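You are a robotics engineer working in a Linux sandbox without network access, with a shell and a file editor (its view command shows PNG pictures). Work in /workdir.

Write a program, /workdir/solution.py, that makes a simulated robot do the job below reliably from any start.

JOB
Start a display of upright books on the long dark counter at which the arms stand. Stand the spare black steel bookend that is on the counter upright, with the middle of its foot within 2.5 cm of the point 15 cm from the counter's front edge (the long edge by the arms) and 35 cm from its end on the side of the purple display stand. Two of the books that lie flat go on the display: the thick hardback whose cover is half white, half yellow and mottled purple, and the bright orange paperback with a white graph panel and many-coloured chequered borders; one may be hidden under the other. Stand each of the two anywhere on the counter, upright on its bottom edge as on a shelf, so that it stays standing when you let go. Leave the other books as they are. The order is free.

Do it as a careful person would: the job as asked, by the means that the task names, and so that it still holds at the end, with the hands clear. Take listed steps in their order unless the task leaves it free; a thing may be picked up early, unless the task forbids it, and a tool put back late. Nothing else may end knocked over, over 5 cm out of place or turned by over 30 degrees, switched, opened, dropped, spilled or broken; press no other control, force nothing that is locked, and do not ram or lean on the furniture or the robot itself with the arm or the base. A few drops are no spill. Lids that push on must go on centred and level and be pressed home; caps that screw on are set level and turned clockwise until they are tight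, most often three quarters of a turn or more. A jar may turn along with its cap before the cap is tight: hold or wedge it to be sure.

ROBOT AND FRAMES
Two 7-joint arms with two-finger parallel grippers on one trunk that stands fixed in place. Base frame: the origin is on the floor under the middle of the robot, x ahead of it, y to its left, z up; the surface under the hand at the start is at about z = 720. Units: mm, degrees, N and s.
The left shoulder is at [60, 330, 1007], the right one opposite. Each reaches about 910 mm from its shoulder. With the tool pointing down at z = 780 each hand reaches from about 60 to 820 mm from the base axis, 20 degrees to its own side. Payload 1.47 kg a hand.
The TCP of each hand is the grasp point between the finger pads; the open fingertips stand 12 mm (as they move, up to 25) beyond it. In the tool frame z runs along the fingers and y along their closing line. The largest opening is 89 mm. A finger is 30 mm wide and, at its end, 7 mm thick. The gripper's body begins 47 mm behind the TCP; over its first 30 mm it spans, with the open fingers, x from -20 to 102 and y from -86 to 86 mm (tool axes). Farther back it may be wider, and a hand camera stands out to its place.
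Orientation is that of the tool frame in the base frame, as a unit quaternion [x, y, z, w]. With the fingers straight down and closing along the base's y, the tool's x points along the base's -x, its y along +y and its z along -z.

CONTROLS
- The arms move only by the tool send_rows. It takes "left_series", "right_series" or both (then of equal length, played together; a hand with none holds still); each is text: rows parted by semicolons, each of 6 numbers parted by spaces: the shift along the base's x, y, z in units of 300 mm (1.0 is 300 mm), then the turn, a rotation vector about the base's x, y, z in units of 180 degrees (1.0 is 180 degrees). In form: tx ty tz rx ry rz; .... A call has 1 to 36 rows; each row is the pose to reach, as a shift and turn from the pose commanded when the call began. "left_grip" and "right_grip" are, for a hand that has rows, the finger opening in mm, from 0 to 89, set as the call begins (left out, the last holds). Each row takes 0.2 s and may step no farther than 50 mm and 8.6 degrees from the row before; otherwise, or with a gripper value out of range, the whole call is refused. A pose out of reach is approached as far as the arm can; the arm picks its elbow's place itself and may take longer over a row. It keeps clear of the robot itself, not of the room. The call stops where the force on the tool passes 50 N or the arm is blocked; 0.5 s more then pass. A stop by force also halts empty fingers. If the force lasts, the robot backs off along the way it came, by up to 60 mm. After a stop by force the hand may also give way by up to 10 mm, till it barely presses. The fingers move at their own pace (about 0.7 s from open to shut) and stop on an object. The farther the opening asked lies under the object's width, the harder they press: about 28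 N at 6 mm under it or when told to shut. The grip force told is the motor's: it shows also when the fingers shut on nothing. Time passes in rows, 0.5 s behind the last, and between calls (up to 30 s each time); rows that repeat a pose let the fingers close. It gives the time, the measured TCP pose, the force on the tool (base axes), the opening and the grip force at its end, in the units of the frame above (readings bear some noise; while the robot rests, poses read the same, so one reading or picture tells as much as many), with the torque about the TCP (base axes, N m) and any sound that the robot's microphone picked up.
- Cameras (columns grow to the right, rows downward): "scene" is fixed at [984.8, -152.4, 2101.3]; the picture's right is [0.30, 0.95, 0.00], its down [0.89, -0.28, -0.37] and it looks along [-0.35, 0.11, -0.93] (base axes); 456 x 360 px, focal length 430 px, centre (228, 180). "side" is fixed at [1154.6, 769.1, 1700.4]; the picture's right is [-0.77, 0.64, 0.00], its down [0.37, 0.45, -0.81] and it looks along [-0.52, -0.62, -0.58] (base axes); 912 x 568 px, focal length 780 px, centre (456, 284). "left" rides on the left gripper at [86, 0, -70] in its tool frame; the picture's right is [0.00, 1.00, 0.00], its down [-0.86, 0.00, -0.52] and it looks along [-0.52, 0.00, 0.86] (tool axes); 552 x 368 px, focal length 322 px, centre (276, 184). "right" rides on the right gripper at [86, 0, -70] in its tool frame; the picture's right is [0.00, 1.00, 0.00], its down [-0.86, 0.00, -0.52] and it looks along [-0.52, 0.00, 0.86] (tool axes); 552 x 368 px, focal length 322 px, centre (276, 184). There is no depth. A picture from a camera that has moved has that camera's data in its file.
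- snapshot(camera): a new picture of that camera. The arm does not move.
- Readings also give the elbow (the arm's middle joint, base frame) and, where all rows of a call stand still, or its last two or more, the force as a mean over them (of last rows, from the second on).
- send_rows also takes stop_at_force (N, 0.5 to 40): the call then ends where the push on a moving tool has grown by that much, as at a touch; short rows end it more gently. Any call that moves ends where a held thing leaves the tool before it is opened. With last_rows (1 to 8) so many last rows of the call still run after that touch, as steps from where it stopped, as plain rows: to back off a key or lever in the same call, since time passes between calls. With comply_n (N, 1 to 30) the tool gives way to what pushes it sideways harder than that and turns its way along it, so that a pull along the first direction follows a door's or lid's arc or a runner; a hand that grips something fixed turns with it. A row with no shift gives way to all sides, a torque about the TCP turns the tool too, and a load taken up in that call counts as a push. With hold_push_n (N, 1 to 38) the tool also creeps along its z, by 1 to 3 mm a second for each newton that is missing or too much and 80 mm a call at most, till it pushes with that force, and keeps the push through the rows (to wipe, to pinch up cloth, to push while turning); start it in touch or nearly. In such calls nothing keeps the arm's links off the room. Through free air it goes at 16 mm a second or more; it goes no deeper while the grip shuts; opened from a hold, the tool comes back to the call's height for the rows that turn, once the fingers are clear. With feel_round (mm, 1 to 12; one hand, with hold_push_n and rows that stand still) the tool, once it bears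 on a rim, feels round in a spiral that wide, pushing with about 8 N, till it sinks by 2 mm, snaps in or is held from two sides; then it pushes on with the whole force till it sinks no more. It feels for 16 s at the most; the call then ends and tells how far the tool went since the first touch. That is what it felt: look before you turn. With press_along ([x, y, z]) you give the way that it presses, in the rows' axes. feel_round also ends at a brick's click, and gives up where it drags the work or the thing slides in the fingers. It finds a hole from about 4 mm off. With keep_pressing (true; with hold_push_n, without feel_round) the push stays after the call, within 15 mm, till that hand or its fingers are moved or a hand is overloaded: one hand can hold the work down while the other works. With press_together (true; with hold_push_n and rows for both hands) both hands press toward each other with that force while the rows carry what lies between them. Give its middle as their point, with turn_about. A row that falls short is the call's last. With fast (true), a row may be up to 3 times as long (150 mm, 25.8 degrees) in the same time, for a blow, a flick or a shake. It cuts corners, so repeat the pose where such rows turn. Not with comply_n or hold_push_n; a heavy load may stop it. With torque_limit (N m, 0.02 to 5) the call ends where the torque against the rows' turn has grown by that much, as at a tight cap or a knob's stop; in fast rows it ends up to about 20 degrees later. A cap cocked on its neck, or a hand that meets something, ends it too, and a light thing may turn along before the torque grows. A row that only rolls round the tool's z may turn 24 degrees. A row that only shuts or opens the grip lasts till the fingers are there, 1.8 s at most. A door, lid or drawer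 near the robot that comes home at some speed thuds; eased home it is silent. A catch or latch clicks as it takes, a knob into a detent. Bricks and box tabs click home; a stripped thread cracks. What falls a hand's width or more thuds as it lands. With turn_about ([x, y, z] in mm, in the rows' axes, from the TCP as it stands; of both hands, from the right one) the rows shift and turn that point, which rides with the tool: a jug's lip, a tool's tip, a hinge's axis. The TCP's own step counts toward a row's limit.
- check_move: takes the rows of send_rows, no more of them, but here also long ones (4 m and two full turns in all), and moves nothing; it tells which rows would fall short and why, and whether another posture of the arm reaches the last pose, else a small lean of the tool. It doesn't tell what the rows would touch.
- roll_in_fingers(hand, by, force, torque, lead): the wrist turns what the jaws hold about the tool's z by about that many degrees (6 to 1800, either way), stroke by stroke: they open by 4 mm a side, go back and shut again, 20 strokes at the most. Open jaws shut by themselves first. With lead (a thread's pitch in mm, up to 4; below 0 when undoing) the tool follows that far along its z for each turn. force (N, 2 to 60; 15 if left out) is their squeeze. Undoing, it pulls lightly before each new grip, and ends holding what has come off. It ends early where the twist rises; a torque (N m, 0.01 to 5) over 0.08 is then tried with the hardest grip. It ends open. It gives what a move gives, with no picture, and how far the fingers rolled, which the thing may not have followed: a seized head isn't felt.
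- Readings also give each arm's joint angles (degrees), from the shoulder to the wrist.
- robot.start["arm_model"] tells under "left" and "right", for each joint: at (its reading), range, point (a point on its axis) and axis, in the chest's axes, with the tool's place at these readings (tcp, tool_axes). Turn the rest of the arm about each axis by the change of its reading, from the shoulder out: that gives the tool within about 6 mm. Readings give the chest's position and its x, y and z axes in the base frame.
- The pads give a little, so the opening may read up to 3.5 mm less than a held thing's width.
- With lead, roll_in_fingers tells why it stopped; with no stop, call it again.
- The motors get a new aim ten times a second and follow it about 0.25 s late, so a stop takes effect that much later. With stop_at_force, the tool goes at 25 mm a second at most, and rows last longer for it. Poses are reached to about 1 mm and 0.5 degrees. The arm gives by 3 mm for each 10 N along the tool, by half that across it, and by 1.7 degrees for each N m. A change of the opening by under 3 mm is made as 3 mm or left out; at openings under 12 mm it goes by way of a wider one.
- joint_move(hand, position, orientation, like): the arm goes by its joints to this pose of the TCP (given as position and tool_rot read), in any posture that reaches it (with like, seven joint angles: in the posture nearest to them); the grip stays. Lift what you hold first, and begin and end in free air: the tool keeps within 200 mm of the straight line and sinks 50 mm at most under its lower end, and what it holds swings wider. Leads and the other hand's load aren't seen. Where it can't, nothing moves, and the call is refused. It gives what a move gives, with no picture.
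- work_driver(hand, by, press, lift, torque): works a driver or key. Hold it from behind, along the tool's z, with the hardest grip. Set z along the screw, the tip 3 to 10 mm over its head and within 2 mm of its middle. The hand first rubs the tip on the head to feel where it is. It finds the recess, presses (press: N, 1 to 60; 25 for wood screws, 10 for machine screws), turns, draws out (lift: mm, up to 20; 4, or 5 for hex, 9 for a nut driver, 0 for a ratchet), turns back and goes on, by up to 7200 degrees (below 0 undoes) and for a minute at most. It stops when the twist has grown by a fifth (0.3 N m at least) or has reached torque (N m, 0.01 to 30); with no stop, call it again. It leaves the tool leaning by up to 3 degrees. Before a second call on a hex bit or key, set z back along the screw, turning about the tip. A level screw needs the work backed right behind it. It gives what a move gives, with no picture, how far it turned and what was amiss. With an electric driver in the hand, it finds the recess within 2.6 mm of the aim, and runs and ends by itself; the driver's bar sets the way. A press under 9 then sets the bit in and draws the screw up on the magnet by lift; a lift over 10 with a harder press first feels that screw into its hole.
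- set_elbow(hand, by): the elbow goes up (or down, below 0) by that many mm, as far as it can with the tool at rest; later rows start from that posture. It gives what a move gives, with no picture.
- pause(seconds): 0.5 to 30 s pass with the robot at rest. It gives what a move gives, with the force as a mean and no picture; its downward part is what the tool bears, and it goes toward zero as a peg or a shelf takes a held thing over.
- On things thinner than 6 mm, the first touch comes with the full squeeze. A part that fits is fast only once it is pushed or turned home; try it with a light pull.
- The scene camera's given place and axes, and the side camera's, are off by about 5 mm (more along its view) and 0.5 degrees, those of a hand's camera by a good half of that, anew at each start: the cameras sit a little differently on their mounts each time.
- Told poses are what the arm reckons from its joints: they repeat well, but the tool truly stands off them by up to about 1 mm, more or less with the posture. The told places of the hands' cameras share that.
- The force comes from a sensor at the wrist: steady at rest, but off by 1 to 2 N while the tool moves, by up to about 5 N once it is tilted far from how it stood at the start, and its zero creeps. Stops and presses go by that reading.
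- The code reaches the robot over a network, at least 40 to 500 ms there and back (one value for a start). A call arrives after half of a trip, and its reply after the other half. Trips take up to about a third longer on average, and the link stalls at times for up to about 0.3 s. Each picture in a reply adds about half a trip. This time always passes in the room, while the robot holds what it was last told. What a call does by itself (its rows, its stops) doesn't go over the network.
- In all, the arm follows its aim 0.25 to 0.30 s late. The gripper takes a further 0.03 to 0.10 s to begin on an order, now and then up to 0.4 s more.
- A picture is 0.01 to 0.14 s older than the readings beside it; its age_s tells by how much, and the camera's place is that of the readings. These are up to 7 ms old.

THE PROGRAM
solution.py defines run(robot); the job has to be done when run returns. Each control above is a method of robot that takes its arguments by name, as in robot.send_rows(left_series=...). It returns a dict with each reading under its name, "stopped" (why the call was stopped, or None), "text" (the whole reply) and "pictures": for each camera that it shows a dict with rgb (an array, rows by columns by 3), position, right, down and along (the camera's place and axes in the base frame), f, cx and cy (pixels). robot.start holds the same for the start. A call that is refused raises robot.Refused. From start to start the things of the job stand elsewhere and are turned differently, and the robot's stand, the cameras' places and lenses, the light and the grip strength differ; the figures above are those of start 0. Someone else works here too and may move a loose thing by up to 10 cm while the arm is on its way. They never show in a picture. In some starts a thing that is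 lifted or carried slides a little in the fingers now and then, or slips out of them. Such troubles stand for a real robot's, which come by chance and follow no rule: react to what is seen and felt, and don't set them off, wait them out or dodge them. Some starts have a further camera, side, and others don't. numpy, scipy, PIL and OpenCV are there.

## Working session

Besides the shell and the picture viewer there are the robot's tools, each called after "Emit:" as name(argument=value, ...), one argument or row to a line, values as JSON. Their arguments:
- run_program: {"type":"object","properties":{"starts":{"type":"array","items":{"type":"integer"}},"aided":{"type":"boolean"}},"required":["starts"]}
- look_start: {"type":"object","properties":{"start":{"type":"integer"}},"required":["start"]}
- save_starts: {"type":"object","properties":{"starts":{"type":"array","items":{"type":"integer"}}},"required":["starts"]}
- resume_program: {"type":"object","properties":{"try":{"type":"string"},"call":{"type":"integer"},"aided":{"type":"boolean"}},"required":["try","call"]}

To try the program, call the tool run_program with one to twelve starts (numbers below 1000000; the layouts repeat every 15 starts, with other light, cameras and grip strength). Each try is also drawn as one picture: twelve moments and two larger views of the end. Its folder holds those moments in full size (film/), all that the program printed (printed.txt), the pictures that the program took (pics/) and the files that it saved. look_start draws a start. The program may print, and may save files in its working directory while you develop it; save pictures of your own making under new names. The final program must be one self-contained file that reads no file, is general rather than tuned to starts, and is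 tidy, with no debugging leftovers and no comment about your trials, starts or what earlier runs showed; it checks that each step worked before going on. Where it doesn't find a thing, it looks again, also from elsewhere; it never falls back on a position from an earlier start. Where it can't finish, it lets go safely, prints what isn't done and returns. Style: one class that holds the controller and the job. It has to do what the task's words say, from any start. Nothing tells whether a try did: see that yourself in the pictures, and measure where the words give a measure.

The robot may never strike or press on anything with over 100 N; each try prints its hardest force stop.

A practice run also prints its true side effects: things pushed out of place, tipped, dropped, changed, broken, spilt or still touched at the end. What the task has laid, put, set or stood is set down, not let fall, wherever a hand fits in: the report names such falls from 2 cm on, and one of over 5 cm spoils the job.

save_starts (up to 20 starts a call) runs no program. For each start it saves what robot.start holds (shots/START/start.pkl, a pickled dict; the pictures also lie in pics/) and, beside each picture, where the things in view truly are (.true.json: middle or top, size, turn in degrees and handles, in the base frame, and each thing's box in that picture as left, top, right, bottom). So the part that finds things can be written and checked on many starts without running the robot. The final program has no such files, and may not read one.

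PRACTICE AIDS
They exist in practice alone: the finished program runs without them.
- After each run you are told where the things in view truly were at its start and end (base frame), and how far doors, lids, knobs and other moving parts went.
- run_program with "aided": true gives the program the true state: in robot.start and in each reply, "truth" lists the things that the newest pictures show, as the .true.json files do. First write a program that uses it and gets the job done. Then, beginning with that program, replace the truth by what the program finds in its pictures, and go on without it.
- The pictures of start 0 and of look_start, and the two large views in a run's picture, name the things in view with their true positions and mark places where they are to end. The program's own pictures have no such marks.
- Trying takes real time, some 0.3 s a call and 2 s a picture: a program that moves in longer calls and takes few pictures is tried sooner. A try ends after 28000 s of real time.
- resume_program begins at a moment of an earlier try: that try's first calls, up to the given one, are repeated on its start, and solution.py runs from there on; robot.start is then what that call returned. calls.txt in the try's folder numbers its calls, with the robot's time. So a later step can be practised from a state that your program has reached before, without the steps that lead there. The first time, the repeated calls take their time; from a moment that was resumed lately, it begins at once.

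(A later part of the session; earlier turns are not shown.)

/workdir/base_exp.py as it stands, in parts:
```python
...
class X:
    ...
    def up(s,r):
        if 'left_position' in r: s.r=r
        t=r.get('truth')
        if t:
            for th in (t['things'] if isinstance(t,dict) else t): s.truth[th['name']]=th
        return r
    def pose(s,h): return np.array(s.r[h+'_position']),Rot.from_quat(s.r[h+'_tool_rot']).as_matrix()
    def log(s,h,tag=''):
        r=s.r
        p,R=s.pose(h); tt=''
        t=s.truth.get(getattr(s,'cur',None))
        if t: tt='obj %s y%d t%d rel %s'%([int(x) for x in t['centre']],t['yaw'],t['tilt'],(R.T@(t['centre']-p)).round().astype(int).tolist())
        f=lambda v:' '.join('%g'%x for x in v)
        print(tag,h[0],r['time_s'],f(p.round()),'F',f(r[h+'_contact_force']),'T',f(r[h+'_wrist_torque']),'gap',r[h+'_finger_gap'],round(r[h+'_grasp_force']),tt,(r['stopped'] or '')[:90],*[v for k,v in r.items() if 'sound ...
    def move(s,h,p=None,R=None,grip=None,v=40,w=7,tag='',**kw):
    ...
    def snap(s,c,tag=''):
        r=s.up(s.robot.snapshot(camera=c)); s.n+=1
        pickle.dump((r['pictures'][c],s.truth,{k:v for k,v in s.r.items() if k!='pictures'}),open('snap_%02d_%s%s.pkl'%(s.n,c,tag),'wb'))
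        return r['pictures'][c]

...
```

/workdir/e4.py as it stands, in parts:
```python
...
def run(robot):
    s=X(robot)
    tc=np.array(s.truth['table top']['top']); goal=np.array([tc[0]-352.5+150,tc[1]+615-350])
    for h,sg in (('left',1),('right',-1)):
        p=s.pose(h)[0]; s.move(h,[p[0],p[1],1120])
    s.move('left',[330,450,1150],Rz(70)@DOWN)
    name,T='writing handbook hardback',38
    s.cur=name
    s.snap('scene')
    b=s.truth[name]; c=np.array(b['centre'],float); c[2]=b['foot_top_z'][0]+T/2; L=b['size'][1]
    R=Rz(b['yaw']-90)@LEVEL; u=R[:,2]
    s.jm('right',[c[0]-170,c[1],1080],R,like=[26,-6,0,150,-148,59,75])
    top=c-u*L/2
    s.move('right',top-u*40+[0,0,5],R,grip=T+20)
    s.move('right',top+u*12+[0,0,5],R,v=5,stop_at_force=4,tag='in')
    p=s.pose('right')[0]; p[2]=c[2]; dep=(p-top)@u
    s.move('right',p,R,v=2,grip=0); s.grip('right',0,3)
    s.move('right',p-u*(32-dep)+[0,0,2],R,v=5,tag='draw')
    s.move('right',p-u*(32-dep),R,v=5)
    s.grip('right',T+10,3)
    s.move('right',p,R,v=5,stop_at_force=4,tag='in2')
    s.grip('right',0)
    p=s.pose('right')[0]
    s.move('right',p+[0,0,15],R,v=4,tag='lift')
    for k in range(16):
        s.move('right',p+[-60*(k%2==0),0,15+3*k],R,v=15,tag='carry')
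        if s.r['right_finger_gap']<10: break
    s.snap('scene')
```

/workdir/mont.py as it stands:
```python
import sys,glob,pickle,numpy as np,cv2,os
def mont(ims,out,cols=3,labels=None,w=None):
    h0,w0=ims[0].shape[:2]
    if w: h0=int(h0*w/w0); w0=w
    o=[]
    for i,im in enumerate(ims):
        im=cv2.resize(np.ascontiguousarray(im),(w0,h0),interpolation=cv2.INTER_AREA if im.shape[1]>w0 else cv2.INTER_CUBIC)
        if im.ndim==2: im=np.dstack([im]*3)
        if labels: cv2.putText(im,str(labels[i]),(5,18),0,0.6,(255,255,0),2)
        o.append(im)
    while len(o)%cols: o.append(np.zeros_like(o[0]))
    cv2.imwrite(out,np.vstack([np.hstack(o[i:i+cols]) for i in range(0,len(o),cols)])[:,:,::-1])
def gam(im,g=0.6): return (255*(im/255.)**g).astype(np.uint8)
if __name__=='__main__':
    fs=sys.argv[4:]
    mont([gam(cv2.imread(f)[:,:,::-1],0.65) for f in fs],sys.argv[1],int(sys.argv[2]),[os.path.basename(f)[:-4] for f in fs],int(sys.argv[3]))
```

Emit:
run_program(
  starts=[3,9,18,24,29],
  aided=true,
)

```text
start 3: the program ran to its end; ended at 35 s after 17 calls; force stops 0; side effects: none; picture: runs/006_start3/film.png
truly, at the start (base frame, mm): spare bookend middle [380.0, -102.0, 817.0], turned -34.0 degrees; table top top [597.0, -100.0, 720.0], turned -90.0 degrees; writing handbook hardback middle [729.0, -225.0, 821.0], turned 90.0 degrees; highland journeys paperback middle [770.0, -220.0, 790.0], turned 90.0 degrees; slip pad middle [548.0, 300.0, 724.0], turned 2.0 degrees; back half of the writing handbook hardback middle [729.0, -225.0, 840.0], turned to -0.0 degrees (shut 0.0, open 178.0); back half of the highland journeys paperback middle [770.0, -220.0, 805.0], turned to -0.0 degrees (shut 0.0, open 178.0)
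truly, at the end (base frame, mm): spare bookend middle [389.0, -90.0, 817.0], turned -43.0 degrees; table top top [597.0, -100.0, 720.0], turned -90.0 degrees; writing handbook hardback middle [735.0, -224.0, 821.0], turned 90.0 degrees; highland journeys paperback middle [770.0, -220.0, 790.0], turned 90.0 degrees; back half of the writing handbook hardback middle [735.0, -224.0, 840.0], turned to -0.0 degrees (shut 0.0, open 178.0); back half of the highland journeys paperback middle [770.0, -220.0, 805.0], turned to -0.0 degrees (shut 0.0, open 178.0); back half of the hundred years paperback middle [799.0, -213.0, 753.0], turned to -0.0 degrees (shut 0.0, open 178.0); hundred years paperback middle [799.0, -213.0, 740.0], turned -119.0 degrees; back half of the business basics paperback middle [817.0, -215.0, 776.0], turned to -0.0 degrees (shut 0.0, open 178.0); business basics paperback middle [818.0, -216.0, 765.0], turned -80.0 degrees; front half of the school diaries paperback middle [821.0, -168.0, 730.0], turned to -0.0 degrees (shut 0.0, open 178.0); school diaries paperback middle [821.0, -168.0, 723.0], turned -65.0 degrees; sponge middle [530.0, -570.0, 736.0]; back half of the world letters paperback middle [818.0, 21.0, 761.0], turned to -0.0 degrees (shut 0.0, open 178.0); world letters paperback middle [818.0, 21.0, 754.0], turned -48.0 degrees; front half of the old prose paperback middle [842.0, 42.0, 746.0], turned to -0.0 degrees (shut 0.0, open 178.0)
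truly, parts that move: back half of the writing handbook hardback turns from 0 (shut) to 178 (open) degrees: -0 at the start, -0 to -0 on the way, -0 at the end; back half of the highland journeys paperback turns from 0 (shut) to 178 (open) degrees: -0 at the start, -0 to -0 on the way, -0 at the end; back half of the business basics paperback turns from 0 (shut) to 178 (open) degrees: -0 at the start, -0 to -0 on the way, -0 at the end; back half of the hundred years paperback turns from 0 (shut) to 178 (open) degrees: -0 at the start, -0 to -0 on the way, -0 at the end; front half of the school diaries paperback turns from 0 (shut) to 178 (open) degrees: -0 at the start, -0 to -0 on the way, -0 at the end; back half of the world letters paperback turns from 0 (shut) to 178 (open) degrees: -0 at the start, -0 to -0 on the way, -0 at the end; front half of the old prose paperback turns from 0 (shut) to 178 (open) degrees: -0 at the start, -0 to -0 on the way, -0 at the end

start 9: the program ran to its end; ended at 66 s after 32 calls; force stops 0; side effects: book handbook is still touched; book handbook cover is still touched; picture: runs/006_start9/film.png
truly, at the start (base frame, mm): spare bookend middle [290.0, -18.0, 817.0], turned -50.0 degrees; table top top [547.0, -100.0, 720.0], turned -90.0 degrees; writing handbook hardback middle [679.0, -225.0, 821.0], turned 90.0 degrees; highland journeys paperback middle [720.0, -220.0, 790.0], turned 90.0 degrees; slip pad middle [498.0, 300.0, 724.0], turned 2.0 degrees; back half of the writing handbook hardback middle [679.0, -225.0, 840.0], turned to -0.0 degrees (shut 0.0, open 178.0); back half of the world letters paperback middle [768.0, 21.0, 761.0], turned to -0.0 degrees (shut 0.0, open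 178.0); back half of the highland journeys paperback middle [720.0, -220.0, 805.0], turned to -0.0 degrees (shut 0.0, open 178.0); world letters paperback middle [768.0, 21.0, 754.0], turned -48.0 degrees; ink pad middle [484.0, 440.0, 727.0], turned -90.0 degrees; front half of the home almanac paperback middle [782.0, 58.0, 730.0], turned to -0.0 degrees (shut 0.0, open 178.0); front half of the old prose paperback middle [792.0, 42.0, 746.0], turned to -0.0 degrees (shut 0.0, open 178.0); home almanac paperback middle [782.0, 58.0, 723.0], turned -54.0 degrees; old prose paperback middle [792.0, 42.0, 738.0], turned -43.0 degrees; ink pad lid middle [558.0, 440.0, 723.0], turned to 178.0 degrees (shut 0.0, open 178.0)
truly, at the end (base frame, mm): spare bookend middle [290.0, -18.0, 817.0], turned -50.0 degrees; table top top [547.0, -100.0, 720.0], turned -90.0 degrees; writing handbook hardback middle [662.0, -224.0, 881.0], turned 90.0 degrees; highland journeys paperback middle [720.0, -220.0, 790.0], turned 90.0 degrees; back half of the writing handbook hardback middle [662.0, -224.0, 900.0], turned to -0.0 degrees (shut 0.0, open 178.0); back half of the highland journeys paperback middle [720.0, -220.0, 805.0], turned to -0.0 degrees (shut 0.0, open 178.0); back half of the hundred years paperback middle [749.0, -213.0, 753.0], turned to -0.0 degrees (shut 0.0, open 178.0); back half of the business basics paperback middle [767.0, -215.0, 777.0], turned to -0.0 degrees (shut 0.0, open 178.0); business basics paperback middle [768.0, -216.0, 765.0], turned -80.0 degrees; hundred years paperback middle [749.0, -213.0, 740.0], turned -120.0 degrees; front half of the school diaries paperback middle [771.0, -168.0, 730.0], turned to -0.0 degrees (shut 0.0,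 open 178.0); school diaries paperback middle [771.0, -168.0, 723.0], turned -65.0 degrees; back half of the world letters paperback middle [768.0, 21.0, 761.0], turned to -0.0 degrees (shut 0.0, open 178.0); world letters paperback middle [768.0, 21.0, 754.0], turned -48.0 degrees; front half of the old prose paperback middle [792.0, 42.0, 746.0], turned to -0.0 degrees (shut 0.0, open 178.0); old prose paperback middle [792.0, 42.0, 738.0], turned -43.0 degrees
truly, parts that move: back half of the writing handbook hardback turns from 0 (shut) to 178 (open) degrees: -0 at the start, -0 to -0 on the way, -0 at the end; back half of the world letters paperback turns from 0 (shut) to 178 (open) degrees: -0 at the start, -0 to -0 on the way, -0 at the end; back half of the highland journeys paperback turns from 0 (shut) to 178 (open) degrees: -0 at the start, -0 to -0 on the way, -0 at the end; front half of the home almanac paperback turns from 0 (shut) to 178 (open) degrees: -0 at the start, -0 to -0 on the way, -0 at the end; front half of the old prose paperback turns from 0 (shut) to 178 (open) degrees: -0 at the start, -0 to -0 on the way, -0 at the end; ink pad lid turns from 0 (shut) to 178 (open) degrees: 178 at the start, 178 to 178 on the way, 178 at the end; back half of the business basics paperback turns from 0 (shut) to 178 (open) degrees: -0 at the start, -0 to -0 on the way, -0 at the end; back half of the hundred years paperback turns from 0 (shut) to 178 (open) degrees: -0 at the start, -0 to -0 on the way, -0 at the end

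start 18: the program ran to its end; ended at 61 s after 32 calls; force stops 0; side effects: book handbook is still touched; book handbook cover is still touched; picture: runs/006_start18/film.png
truly, at the start (base frame, mm): spare bookend middle [380.0, -102.0, 817.0], turned -34.0 degrees; table top top [597.0, -100.0, 720.0], turned -90.0 degrees; writing handbook hardback middle [729.0, -225.0, 821.0], turned 90.0 degrees; highland journeys paperback middle [770.0, -220.0, 790.0], turned 90.0 degrees; back half of the writing handbook hardback middle [729.0, -225.0, 840.0], turned to -0.0 degrees (shut 0.0, open 178.0); slip pad middle [548.0, 300.0, 724.0], turned 2.0 degrees; sponge middle [530.0, -570.0, 736.0]; back half of the highland journeys paperback middle [770.0, -220.0, 805.0], turned to -0.0 degrees (shut 0.0, open 178.0); barcode scanner trigger middle [541.0, -675.0, 845.0], turned to -0.0 degrees (shut 0.0, open 12.0); barcode scanner middle [575.0, -675.0, 816.0], turned -90.0 degrees; back half of the world letters paperback middle [818.0, 21.0, 761.0], turned to -0.0 degrees (shut 0.0, open 178.0); world letters paperback middle [818.0, 21.0, 754.0], turned -48.0 degrees
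truly, at the end (base frame, mm): spare bookend middle [380.0, -89.0, 817.0], turned -39.0 degrees; table top top [597.0, -100.0, 720.0], turned -90.0 degrees; writing handbook hardback middle [710.0, -226.0, 880.0], turned 90.0 degrees; highland journeys paperback middle [770.0, -220.0, 790.0], turned 90.0 degrees; back half of the writing handbook hardback middle [710.0, -226.0, 899.0], turned to -0.0 degrees (shut 0.0, open 178.0); back half of the highland journeys paperback middle [770.0, -220.0, 805.0], turned to -0.0 degrees (shut 0.0, open 178.0); back half of the hundred years paperback middle [799.0, -213.0, 753.0], turned to -0.0 degrees (shut 0.0, open 178.0); back half of the business basics paperback middle [817.0, -215.0, 777.0], turned to -0.0 degrees (shut 0.0, open 178.0); business basics paperback middle [818.0, -216.0, 765.0], turned -80.0 degrees; hundred years paperback middle [799.0, -213.0, 740.0], turned -119.0 degrees; front half of the school diaries paperback middle [821.0, -168.0, 730.0], turned to -0.0 degrees (shut 0.0, open 178.0); school diaries paperback middle [821.0, -168.0, 723.0], turned -65.0 degrees; back half of the world letters paperback middle [818.0, 21.0, 761.0], turned to -0.0 degrees (shut 0.0, open 178.0); world letters paperback middle [818.0, 21.0, 754.0], turned -48.0 degrees; front half of the old prose paperback middle [842.0, 42.0, 746.0], turned to -0.0 degrees (shut 0.0, open 178.0); old prose paperback middle [842.0, 42.0, 738.0], turned -43.0 degrees
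truly, parts that move: back half of the writing handbook hardback turns from 0 (shut) to 178 (open) degrees: -0 at the start, -0 to -0 on the way, -0 at the end; back half of the highland journeys paperback turns from 0 (shut) to 178 (open) degrees: -0 at the start, -0 to -0 on the way, -0 at the end; barcode scanner trigger turns from 0 (shut) to 12 (open) degrees: -0 at the start, -0 to -0 on the way, -0 at the end; back half of the world letters paperback turns from 0 (shut) to 178 (open) degrees: -0 at the start, -0 to -0 on the way, -0 at the end; back half of the business basics paperback turns from 0 (shut) to 178 (open) degrees: -0 at the start, -0 to -0 on the way, -0 at the end; back half of the hundred years paperback turns from 0 (shut) to 178 (open) degrees: -0 at the start, -0 to -0 on the way, -0 at the end; front half of the school diaries paperback turns from 0 (shut) to 178 (open) degrees: -0 at the start, -0 to -0 on the way, -0 at the end; front half of the old prose paperback turns from 0 (shut) to 178 (open) degrees: -0 at the start, -0 to -0 on the way, -0 at the end

start 24: the program ran to its end; ended at 55 s after 32 calls; force stops 0; side effects: book handbook is still touched; book handbook cover is still touched; picture: runs/006_start24/film.png
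truly, at the start (base frame, mm): spare bookend middle [290.0, -18.0, 817.0], turned -50.0 degrees; table top top [547.0, -100.0, 720.0], turned -90.0 degrees; writing handbook hardback middle [679.0, -225.0, 821.0], turned 90.0 degrees; highland journeys paperback middle [720.0, -220.0, 790.0], turned 90.0 degrees; slip pad middle [498.0, 300.0, 724.0], turned 2.0 degrees; back half of the writing handbook hardback middle [679.0, -225.0, 840.0], turned to -0.0 degrees (shut 0.0, open 178.0); back half of the highland journeys paperback middle [720.0, -220.0, 805.0], turned to -0.0 degrees (shut 0.0, open 178.0); ink pad middle [484.0, 440.0, 727.0], turned -90.0 degrees; ink pad lid middle [558.0, 440.0, 723.0], turned to 178.0 degrees (shut 0.0, open 178.0); back half of the world letters paperback middle [768.0, 21.0, 761.0], turned to -0.0 degrees (shut 0.0, open 178.0)
truly, at the end (base frame, mm): spare bookend middle [290.0, -18.0, 817.0], turned -50.0 degrees; table top top [547.0, -100.0, 720.0], turned -90.0 degrees; writing handbook hardback middle [660.0, -225.0, 879.0], turned 90.0 degrees; highland journeys paperback middle [720.0, -220.0, 790.0], turned 90.0 degrees; back half of the writing handbook hardback middle [661.0, -225.0, 898.0], turned to -0.0 degrees (shut 0.0, open 178.0); back half of the highland journeys paperback middle [720.0, -220.0, 805.0], turned to -0.0 degrees (shut 0.0, open 178.0); back half of the hundred years paperback middle [749.0, -213.0, 753.0], turned to -0.0 degrees (shut 0.0, open 178.0); back half of the business basics paperback middle [767.0, -215.0, 777.0], turned to -0.0 degrees (shut 0.0, open 178.0); business basics paperback middle [768.0, -216.0, 765.0], turned -80.0 degrees; hundred years paperback middle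 [749.0, -213.0, 740.0], turned -120.0 degrees; front half of the school diaries paperback middle [771.0, -168.0, 730.0], turned to -0.0 degrees (shut 0.0, open 178.0); school diaries paperback middle [771.0, -168.0, 723.0], turned -65.0 degrees; back half of the world letters paperback middle [768.0, 21.0, 761.0], turned to -0.0 degrees (shut 0.0, open 178.0); world letters paperback middle [768.0, 21.0, 754.0], turned -48.0 degrees; front half of the old prose paperback middle [792.0, 42.0, 746.0], turned to -0.0 degrees (shut 0.0, open 178.0); old prose paperback middle [792.0, 42.0, 738.0], turned -43.0 degrees
truly, parts that move: back half of the writing handbook hardback turns from 0 (shut) to 178 (open) degrees: -0 at the start, -0 to -0 on the way, -0 at the end; back half of the highland journeys paperback turns from 0 (shut) to 178 (open) degrees: -0 at the start, -0 to -0 on the way, -0 at the end; ink pad lid turns from 0 (shut) to 178 (open) degrees: 178 at the start, 178 to 178 on the way, 178 at the end; back half of the world letters paperback turns from 0 (shut) to 178 (open) degrees: -0 at the start, -0 to -0 on the way, -0 at the end; back half of the business basics paperback turns from 0 (shut) to 178 (open) degrees: -0 at the start, -0 to -0 on the way, -0 at the end; back half of the hundred years paperback turns from 0 (shut) to 178 (open) degrees: -0 at the start, -0 to -0 on the way, -0 at the end; front half of the school diaries paperback turns from 0 (shut) to 178 (open) degrees: -0 at the start, -0 to -0 on the way, -0 at the end; front half of the old prose paperback turns from 0 (shut) to 178 (open) degrees: -0 at the start, -0 to -0 on the way, -0 at the end

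start 29: the program ran to its end; ended at 38 s after 17 calls; force stops 4, the hardest at 58 N; side effects: none; picture: runs/006_start29/film.png
truly, at the start (base frame, mm): spare bookend middle [381.0, -235.0, 817.0], turned 141.0 degrees; table top top [597.0, -100.0, 720.0], turned -90.0 degrees; writing handbook hardback middle [729.0, -225.0, 821.0], turned 90.0 degrees; highland journeys paperback middle [770.0, -220.0, 790.0], turned 90.0 degrees; back half of the writing handbook hardback middle [729.0, -225.0, 840.0], turned to -0.0 degrees (shut 0.0, open 178.0); slip pad middle [548.0, 300.0, 724.0], turned 2.0 degrees; sponge middle [530.0, -570.0, 736.0]; back half of the highland journeys paperback middle [770.0, -220.0, 805.0], turned to -0.0 degrees (shut 0.0, open 178.0); barcode scanner trigger middle [541.0, -675.0, 845.0], turned to -0.0 degrees (shut 0.0, open 12.0); barcode scanner middle [575.0, -675.0, 816.0], turned -90.0 degrees; ink pad middle [534.0, 440.0, 727.0], turned -90.0 degrees; back half of the world letters paperback middle [818.0, 21.0, 761.0], turned to -0.0 degrees (shut 0.0, open 178.0); world letters paperback middle [818.0, 21.0, 754.0], turned -48.0 degrees
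truly, at the end (base frame, mm): spare bookend middle [383.0, -233.0, 817.0], turned 141.0 degrees; table top top [597.0, -100.0, 720.0], turned -90.0 degrees; writing handbook hardback middle [729.0, -225.0, 821.0], turned 90.0 degrees; highland journeys paperback middle [770.0, -220.0, 790.0], turned 90.0 degrees; back half of the writing handbook hardback middle [729.0, -225.0, 840.0], turned to -0.0 degrees (shut 0.0, open 178.0); back half of the highland journeys paperback middle [770.0, -220.0, 805.0], turned to -0.0 degrees (shut 0.0, open 178.0); back half of the business basics paperback middle [817.0, -215.0, 776.0], turned to -0.0 degrees (shut 0.0, open 178.0); back half of the hundred years paperback middle [799.0, -213.0, 753.0], turned to -0.0 degrees (shut 0.0, open 178.0); business basics paperback middle [818.0, -216.0, 765.0], turned -80.0 degrees; hundred years paperback middle [799.0, -213.0, 740.0], turned -120.0 degrees; front half of the school diaries paperback middle [821.0, -168.0, 730.0], turned to -0.0 degrees (shut 0.0, open 178.0); school diaries paperback middle [821.0, -168.0, 723.0], turned -65.0 degrees; sponge middle [530.0, -570.0, 736.0]
truly, parts that move: back half of the writing handbook hardback turns from 0 (shut) to 178 (open) degrees: -0 at the start, -0 to -0 on the way, -0 at the end; back half of the highland journeys paperback turns from 0 (shut) to 178 (open) degrees: -0 at the start, -0 to -0 on the way, -0 at the end; barcode scanner trigger turns from 0 (shut) to 12 (open) degrees: -0 at the start, -0 to -0 on the way, -0 at the end; back half of the world letters paperback turns from 0 (shut) to 178 (open) degrees: -0 at the start, -0 to -0 on the way, -0 at the end; back half of the business basics paperback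 turns from 0 (shut) to 178 (open) degrees: -0 at the start, -0 to -0 on the way, -0 at the end; back half of the hundred years paperback turns from 0 (shut) to 178 (open) degrees: -0 at the start, -0 to -0 on the way, -0 at the end; front half of the school diaries paperback turns from 0 (shut) to 178 (open) degrees: -0 at the start, -0 to -0 on the way, -0 at the end; front half of the old prose paperback turns from 0 (shut) to 178 (open) degrees: -0 at the start, -0 to -0 on the way, -0 at the end
```

```bash
cd /workdir; for s in 9 18 24; do echo == $s; grep -E '^(lift|carry)' runs/006_start$s/log.txt | sed 's/.*gap/gap/; s/obj.*\] y/y/' | uniq -c | head -12; done; grep -n -E ' (12[0-9]|13[0-9]|14[0-9]|15[01])\.[0-9] s' runs/005_start14/calls.txt | cut -d: -f2 | tr '\n' ';'; echo;  grep -E ' (3[3-9]|4[0-2])\.[0-9] s' runs/005_start14/calls.txt | tr '\n' ';'
```

```text
== 9
      1 gap 38.0 28 y90 t1 rel [0, -9, 74] 
      1 gap 38.0 28 y90 t0 rel [-1, -10, 74] 
      1 gap 38.0 28 y90 t0 rel [-1, -10, 75] 
      1 gap 38.0 28 y90 t0 rel [-1, -9, 74] 
      1 gap 38.0 28 y90 t0 rel [0, -10, 74] 
      1 gap 38.0 28 y90 t0 rel [0, -10, 75] 
      1 gap 38.0 28 y89 t1 rel [0, -10, 75] 
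      1 gap 38.0 28 y89 t0 rel [0, -10, 75] 
      1 gap 38.0 28 y89 t0 rel [0, -10, 74] 
      1 gap 38.0 28 y90 t1 rel [1, -10, 78] 
      1 gap 38.0 28 y90 t0 rel [2, -10, 77] 
      1 gap 38.0 28 y90 t1 rel [1, -10, 78] 
== 18
      1 gap 38.1 28 y90 t1 rel [1, -11, 75] 
      1 gap 38.1 28 y90 t0 rel [1, -11, 75] 
      2 gap 38.1 28 y90 t1 rel [1, -11, 75] 
      1 gap 38.1 27 y90 t1 rel [1, -11, 75] 
      1 gap 38.1 28 y90 t1 rel [2, -11, 76] 
      2 gap 38.1 28 y90 t1 rel [1, -10, 76] 
      2 gap 38.1 28 y90 t1 rel [1, -11, 76] 
      1 gap 38.1 28 y90 t1 rel [1, -11, 75] 
      1 gap 38.1 28 y90 t1 rel [0, -10, 75] 
      1 gap 38.1 28 y90 t1 rel [2, -11, 76] 
      1 gap 38.1 28 y90 t1 rel [1, -10, 76] 
      1 gap 38.1 28 y90 t1 rel [1, -12, 76] 
== 24
      1 gap 38.1 26 y90 t1 rel [2, -10, 75] 
      2 gap 38.1 26 y90 t1 rel [1, -10, 75] 
      1 gap 38.1 26 y90 t1 rel [2, -11, 75] 
      1 gap 38.1 26 y90 t1 rel [2, -10, 75] 
      1 gap 38.1 26 y90 t1 rel [1, -10, 75] 
      1 gap 38.1 26 y90 t1 rel [1, -11, 75] 
      1 gap 38.1 26 y90 t1 rel [2, -10, 75] 
      1 gap 38.1 27 y90 t1 rel [1, -10, 76] 
      1 gap 38.1 27 y90 t1 rel [1, -10, 75] 
      1 gap 38.1 26 y90 t1 rel [2, -10, 75] 
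      1 gap 38.1 26 y90 t1 rel [1, -10, 75] 
      1 gap 38.1 26 y89 t1 rel [1, -10, 75] 
67 122.2 s send_rows;68 123.3 s send_rows;69 125.8 s send_rows;70 127.6 s send_rows;71 128.0 s snapshot;72 130.3 s send_rows;73 132.0 s send_rows;74 132.3 s snapshot;75 132.9 s snapshot;76 137.2 s send_rows;77 141.3 s send_rows;78 145.6 s send_rows;79 150.9 s send_rows;80 151.3 s snapshot;81 151.9 s snapshot;
20 33.1 s send_rows;21 33.5 s snapshot;22 36.2 s send_rows;23 38.5 s send_rows;24 42.0 s send_rows;25 42.4 s snapshot;
```

```bash
cd /workdir; cat > e5.py <<'EOF'
LEVEL=np.array([[0,1,0],[0,0,1],[1,0,0]],float).T
def run(robot):
    s=X(robot)
    s.snap('scene')
    h='right'
    s.cur='writing handbook hardback' if s.r['right_finger_gap']>34 else 'highland journeys paperback' if s.r['right_finger_gap']>20 else 'spare bookend'
    if s.r['left_finger_gap']<10: h='left'; s.cur='spare bookend'
    p,R=s.pose(h)
    for k in range(24):
        s.move(h,p+[0,-30*(k%2==0),min(25*(k+1),75)],R,v=15,tag='carry')
        if s.r['stopped']: break
    s.snap('scene'); s.log(h,'carry')
EOF
cat base_exp.py e5.py > solution.py
```

```text
(no output)
```

Emit:
resume_program(
  try="005_start14",
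  call=78,
  aided=true,
)

```text
start 14: the program ran to its end; ended at 156 s after 8 calls; force stops 0; side effects: none; picture: runs/007_start14/film.png
truly, at the start (base frame, mm): spare bookend middle [381.0, -235.0, 817.0], turned 141.0 degrees; table top top [597.0, -100.0, 720.0], turned -90.0 degrees; writing handbook hardback middle [729.0, -225.0, 821.0], turned 90.0 degrees; highland journeys paperback middle [770.0, -220.0, 790.0], turned 90.0 degrees; slip pad middle [548.0, 300.0, 724.0], turned 2.0 degrees; back half of the writing handbook hardback middle [729.0, -225.0, 840.0], turned to -0.0 degrees (shut 0.0, open 178.0); back half of the world letters paperback middle [818.0, 21.0, 761.0], turned to -0.0 degrees (shut 0.0, open 178.0); world letters paperback middle [818.0, 21.0, 754.0], turned -48.0 degrees; front half of the old prose paperback middle [842.0, 42.0, 746.0], turned to -0.0 degrees (shut 0.0, open 178.0); front half of the home almanac paperback middle [832.0, 58.0, 730.0], turned to -0.0 degrees (shut 0.0, open 178.0); home almanac paperback middle [832.0, 58.0, 723.0], turned -54.0 degrees; old prose paperback middle [842.0, 42.0, 738.0], turned -43.0 degrees; back half of the highland journeys paperback middle [770.0, -220.0, 805.0], turned to -0.0 degrees (shut 0.0, open 178.0); sponge middle [530.0, -570.0, 736.0]; ink pad middle [534.0, 440.0, 727.0], turned -90.0 degrees; barcode scanner trigger middle [541.0, -675.0, 845.0], turned to -0.0 degrees (shut 0.0, open 12.0)
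truly, at the end (base frame, mm): spare bookend middle [394.0, 167.0, 817.0], turned 90.0 degrees; table top top [597.0, -100.0, 720.0], turned -90.0 degrees; writing handbook hardback middle [319.0, -411.0, 794.0], turned -20.0 degrees; highland journeys paperback middle [770.0, -220.0, 790.0], turned 90.0 degrees; back half of the writing handbook hardback middle [337.0, -417.0, 794.0], turned to -0.0 degrees (shut 0.0, open 178.0); back half of the highland journeys paperback middle [770.0, -220.0, 805.0], turned to -0.0 degrees (shut 0.0, open 178.0)
truly, parts that move: back half of the writing handbook hardback turns from 0 (shut) to 178 (open) degrees: -0 at the start, -0 to -0 on the way, -0 at the end; back half of the world letters paperback turns from 0 (shut) to 178 (open) degrees: -0 at the start, -0 to -0 on the way, -0 at the end; front half of the old prose paperback turns from 0 (shut) to 178 (open) degrees: -0 at the start, -0 to -0 on the way, -0 at the end; front half of the home almanac paperback turns from 0 (shut) to 178 (open) degrees: -0 at the start, -0 to -0 on the way, -0 at the end; back half of the highland journeys paperback turns from 0 (shut) to 178 (open) degrees: -0 at the start, -0 to -0 on the way, -0 at the end; barcode scanner trigger turns from 0 (shut) to 12 (open) degrees: -0 at the start, -0 to -0 on the way, -0 at the end; back half of the hundred years paperback turns from 0 (shut) to 178 (open) degrees: -0 at the start, -0 to -0 on the way, -0 at the end; back half of the business basics paperback turns from 0 (shut) to 178 (open) degrees: -0 at the start, -0 to -0 on the way, -0 at the end
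```

Emit:
resume_program(
  try="005_start14",
  call=22,
  aided=true,
)

```text
start 14: the program ran to its end; ended at 74 s after 26 calls; force stops 0; side effects: none; picture: runs/008_start14/film.png
truly, at the start (base frame, mm): spare bookend middle [381.0, -235.0, 817.0], turned 141.0 degrees; table top top [597.0, -100.0, 720.0], turned -90.0 degrees; writing handbook hardback middle [729.0, -225.0, 821.0], turned 90.0 degrees; highland journeys paperback middle [770.0, -220.0, 790.0], turned 90.0 degrees; slip pad middle [548.0, 300.0, 724.0], turned 2.0 degrees; back half of the writing handbook hardback middle [729.0, -225.0, 840.0], turned to -0.0 degrees (shut 0.0, open 178.0); back half of the world letters paperback middle [818.0, 21.0, 761.0], turned to -0.0 degrees (shut 0.0, open 178.0); world letters paperback middle [818.0, 21.0, 754.0], turned -48.0 degrees; front half of the old prose paperback middle [842.0, 42.0, 746.0], turned to -0.0 degrees (shut 0.0, open 178.0); front half of the home almanac paperback middle [832.0, 58.0, 730.0], turned to -0.0 degrees (shut 0.0, open 178.0); home almanac paperback middle [832.0, 58.0, 723.0], turned -54.0 degrees; old prose paperback middle [842.0, 42.0, 738.0], turned -43.0 degrees; back half of the highland journeys paperback middle [770.0, -220.0, 805.0], turned to -0.0 degrees (shut 0.0, open 178.0); sponge middle [530.0, -570.0, 736.0]; ink pad middle [534.0, 440.0, 727.0], turned -90.0 degrees; barcode scanner trigger middle [541.0, -675.0, 845.0], turned to -0.0 degrees (shut 0.0, open 12.0)
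truly, at the end (base frame, mm): spare bookend middle [371.0, -248.0, 817.0], turned 142.0 degrees; table top top [597.0, -100.0, 720.0], turned -90.0 degrees; writing handbook hardback middle [729.0, -225.0, 821.0], turned 90.0 degrees; highland journeys paperback middle [770.0, -220.0, 790.0], turned 90.0 degrees; back half of the writing handbook hardback middle [729.0, -225.0, 840.0], turned to -0.0 degrees (shut 0.0, open 178.0); back half of the highland journeys paperback middle [770.0, -220.0, 805.0], turned to -0.0 degrees (shut 0.0, open 178.0); sponge middle [530.0, -570.0, 736.0]
truly, parts that move: back half of the writing handbook hardback turns from 0 (shut) to 178 (open) degrees: -0 at the start, -0 to -0 on the way, -0 at the end; back half of the world letters paperback turns from 0 (shut) to 178 (open) degrees: -0 at the start, -0 to -0 on the way, -0 at the end; front half of the old prose paperback turns from 0 (shut) to 178 (open) degrees: -0 at the start, -0 to -0 on the way, -0 at the end; front half of the home almanac paperback turns from 0 (shut) to 178 (open) degrees: -0 at the start, -0 to -0 on the way, -0 at the end; back half of the highland journeys paperback turns from 0 (shut) to 178 (open) degrees: -0 at the start, -0 to -0 on the way, -0 at the end; barcode scanner trigger turns from 0 (shut) to 12 (open) degrees: -0 at the start, -0 to -0 on the way, -0 at the end; back half of the hundred years paperback turns from 0 (shut) to 178 (open) degrees: -0 at the start, -0 to -0 on the way, -0 at the end; back half of the business basics paperback turns from 0 (shut) to 178 (open) degrees: -0 at the start, -0 to -0 on the way, -0 at the end
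```

```bash
cd /workdir; cut -c1-170 runs/007_start14/log.txt; echo; head -8 runs/008_start14/log.txt | cut -c1-170
```

```text
carry r 147.2 398 -256 950 F 0.2 -0.3 -9.5 T 0.05 0.01 -0.01 gap 38.1 21 obj [387, -254, 875] y70 t91 rel [-2, -10, 75] 
carry r 148.7 398 -224 976 F 0.4 -0.5 -9.5 T 0.09 0.04 -0.01 gap 38.1 21 obj [387, -223, 901] y70 t91 rel [-2, -10, 75] 
carry r 150.2 398 -256 1000 F 0.1 -0.3 -9 T 0.06 0.02 -0.01 gap 38.1 21 obj [388, -255, 925] y70 t90 rel [-1, -10, 75] 
carry r 151.7 398 -224 1001 F 0.2 -0.5 -9.2 T 0.1 0 0 gap 38.1 21 obj [387, -222, 925] y70 t91 rel [-1, -10, 76] 
carry r 153.2 398 -256 1000 F 0 -0.3 -9.1 T 0.06 0 0 gap 38.1 21 obj [387, -254, 925] y70 t91 rel [-1, -10, 75] 
carry r 154.9 398 -225 1000 F 0 -0.5 0 T 0.07 -0.01 0.01 gap 0.0 4 obj [332, -378, 818] y71 t90 rel [-165, -10, 183] stopped in row 3 (right hand): the held thing left th
carry r 154.9 398 -225 1000 F 0 -0.5 0 T 0.07 -0.01 0.01 gap 0.0 4 obj [319, -411, 794] y-20 t90 rel [-201, -11, 208] stopped in row 3 (right hand): the held thing left t

carry r 38.3 386 -269 909 F 0.1 -0.4 -3.1 T 0.04 0.03 0 gap 1.9 18 obj [383, -259, 822] y141 t1 rel [6, -8, 87] 
carry r 39.8 385 -238 936 F 0.3 -0.5 -3 T 0.07 0.06 0 gap 1.9 18 obj [383, -227, 849] y141 t1 rel [7, -8, 87] 
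carry r 41.3 386 -269 961 F 0.2 -0.2 -2.9 T 0.03 0.04 -0.01 gap 1.9 18 obj [384, -259, 874] y141 t0 rel [6, -8, 87] 
carry r 42.8 386 -238 960 F 0 -0.3 -3.2 T 0.07 0.01 -0.01 gap 1.9 17 obj [384, -228, 873] y141 t1 rel [6, -8, 87] 
carry r 44.4 385 -269 960 F 0.1 0 -3.1 T -0.02 0.03 -0.01 gap 1.9 18 obj [383, -259, 872] y141 t1 rel [7, -8, 88] 
carry r 45.9 386 -238 961 F 0.4 0.1 -3 T 0.03 0.05 -0.01 gap 1.9 18 obj [383, -228, 873] y141 t1 rel [6, -8, 88] 
carry r 47.4 385 -269 960 F 0.3 -0.4 -2.8 T 0.06 0.06 0 gap 1.9 17 obj [383, -259, 873] y141 t0 rel [6, -8, 87] 
carry r 49.0 386 -238 960 F 0.1 -0.5 -3 T 0.07 0.02 -0.01 gap 1.9 18 obj [384, -228, 873] y141 t1 rel [7, -8, 87] 
```

```bash
cd /workdir; cat > rect.py <<'EOF'
import pickle,glob,numpy as np,cv2
from mont import *
def proj(p,P):
    d=P-p['position']; z=d@p['along']
    return (p['cx']+p['f']*(d@p['right'])/z-0.5).astype('f4'),(p['cy']+p['f']*(d@p['down'])/z-0.5).astype('f4')
def rect(p,o,a,b,ra,rb,k=3):
    A,B=np.meshgrid(np.arange(-ra,ra,1/k),np.arange(-rb,rb,1/k))
    u,v=proj(p,o+A[...,None]*a+B[...,None]*b)
    return cv2.remap(p['rgb'],u,v,cv2.INTER_CUBIC).astype('f4')
def grid(im,ra,rb,k=3):
    im=np.ascontiguousarray(np.clip(im,0,255).astype('u1'))
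    for x in range(-120,121,20):
        if abs(x)<ra: X=int((x+ra)*k); cv2.line(im,(X,0),(X,14),(0,255,0)); cv2.line(im,(X,len(im)-14),(X,len(im)),(0,255,0)); cv2.putText(im,str(x),(X-10,26),0,0.35,(0,255,0))
        if abs(x)<rb: X=int((x+rb)*k); cv2.line(im,(0,X),(14,X),(0,255,0)); cv2.putText(im,str(x),(15,X+4),0,0.35,(0,255,0))
    return im
if __name__=='__main__':
    out=[]
    for k,(n,T) in enumerate((('writing handbook hardback',38),('highland journeys paperback',29))):
        acc=[]
        for d in sorted(glob.glob('runs/005_*')):
            p,t,_=pickle.load(open(sorted(glob.glob(d+'/*right_book.pkl'))[k],'rb')); b=t[n]
            o=np.r_[b['centre'][:2],b['foot_top_z'][0]+T]
            acc.append(rect(p,o,np.array([0,1,0]),np.array([1,0,0]),95,125))
        ref=cv2.cvtColor(acc[0],cv2.COLOR_RGB2GRAY); al=[];Ws=[]
        m=np.zeros(ref.shape,'u1'); m[70:-70,70:-70]=1
        for a in acc:
            W=np.eye(3,dtype='f4')
            for sg in (8,3,1):
                _,W=cv2.findTransformECC(cv2.GaussianBlur(ref,(0,0),sg),cv2.GaussianBlur(cv2.cvtColor(a,cv2.COLOR_RGB2GRAY),(0,0),sg),W,cv2.MOTION_HOMOGRAPHY,(3,60,1e-5),m,1)
            Ws.append(W); al.append(cv2.warpPerspective(a,W,ref.shape[::-1],flags=cv2.INTER_CUBIC|cv2.WARP_INVERSE_MAP))
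        M=cv2.warpPerspective(np.mean(al,0),np.mean(Ws,0),ref.shape[::-1],flags=cv2.INTER_CUBIC)
        np.save(f'cover{k}.npy',M); out.append(grid(M,95,125))
    best=[]
    for f in ['runs/005_start0/snap_06_left_bea.pkl','runs/005_start0/snap_07_left_beb.pkl']:
        p,t,_=pickle.load(open(f,'rb')); b=t['spare bookend']; a=np.radians(b['yaw']); n=np.array([np.cos(a),np.sin(a),0]); w=np.array([-n[1],n[0],0])
        best.append(grid(rect(p,np.array(b['centre'])-8*n,w,np.array([0,0,-1.]),95,125)*2.5,95,125))
        best.append(grid(rect(p,np.r_[b['centre'][:2],722],w,n,95,125)*2.5,95,125))
    mont(out+best,'v/a.png',3)
EOF
python3 rect.py
```

```text
(no output)
```

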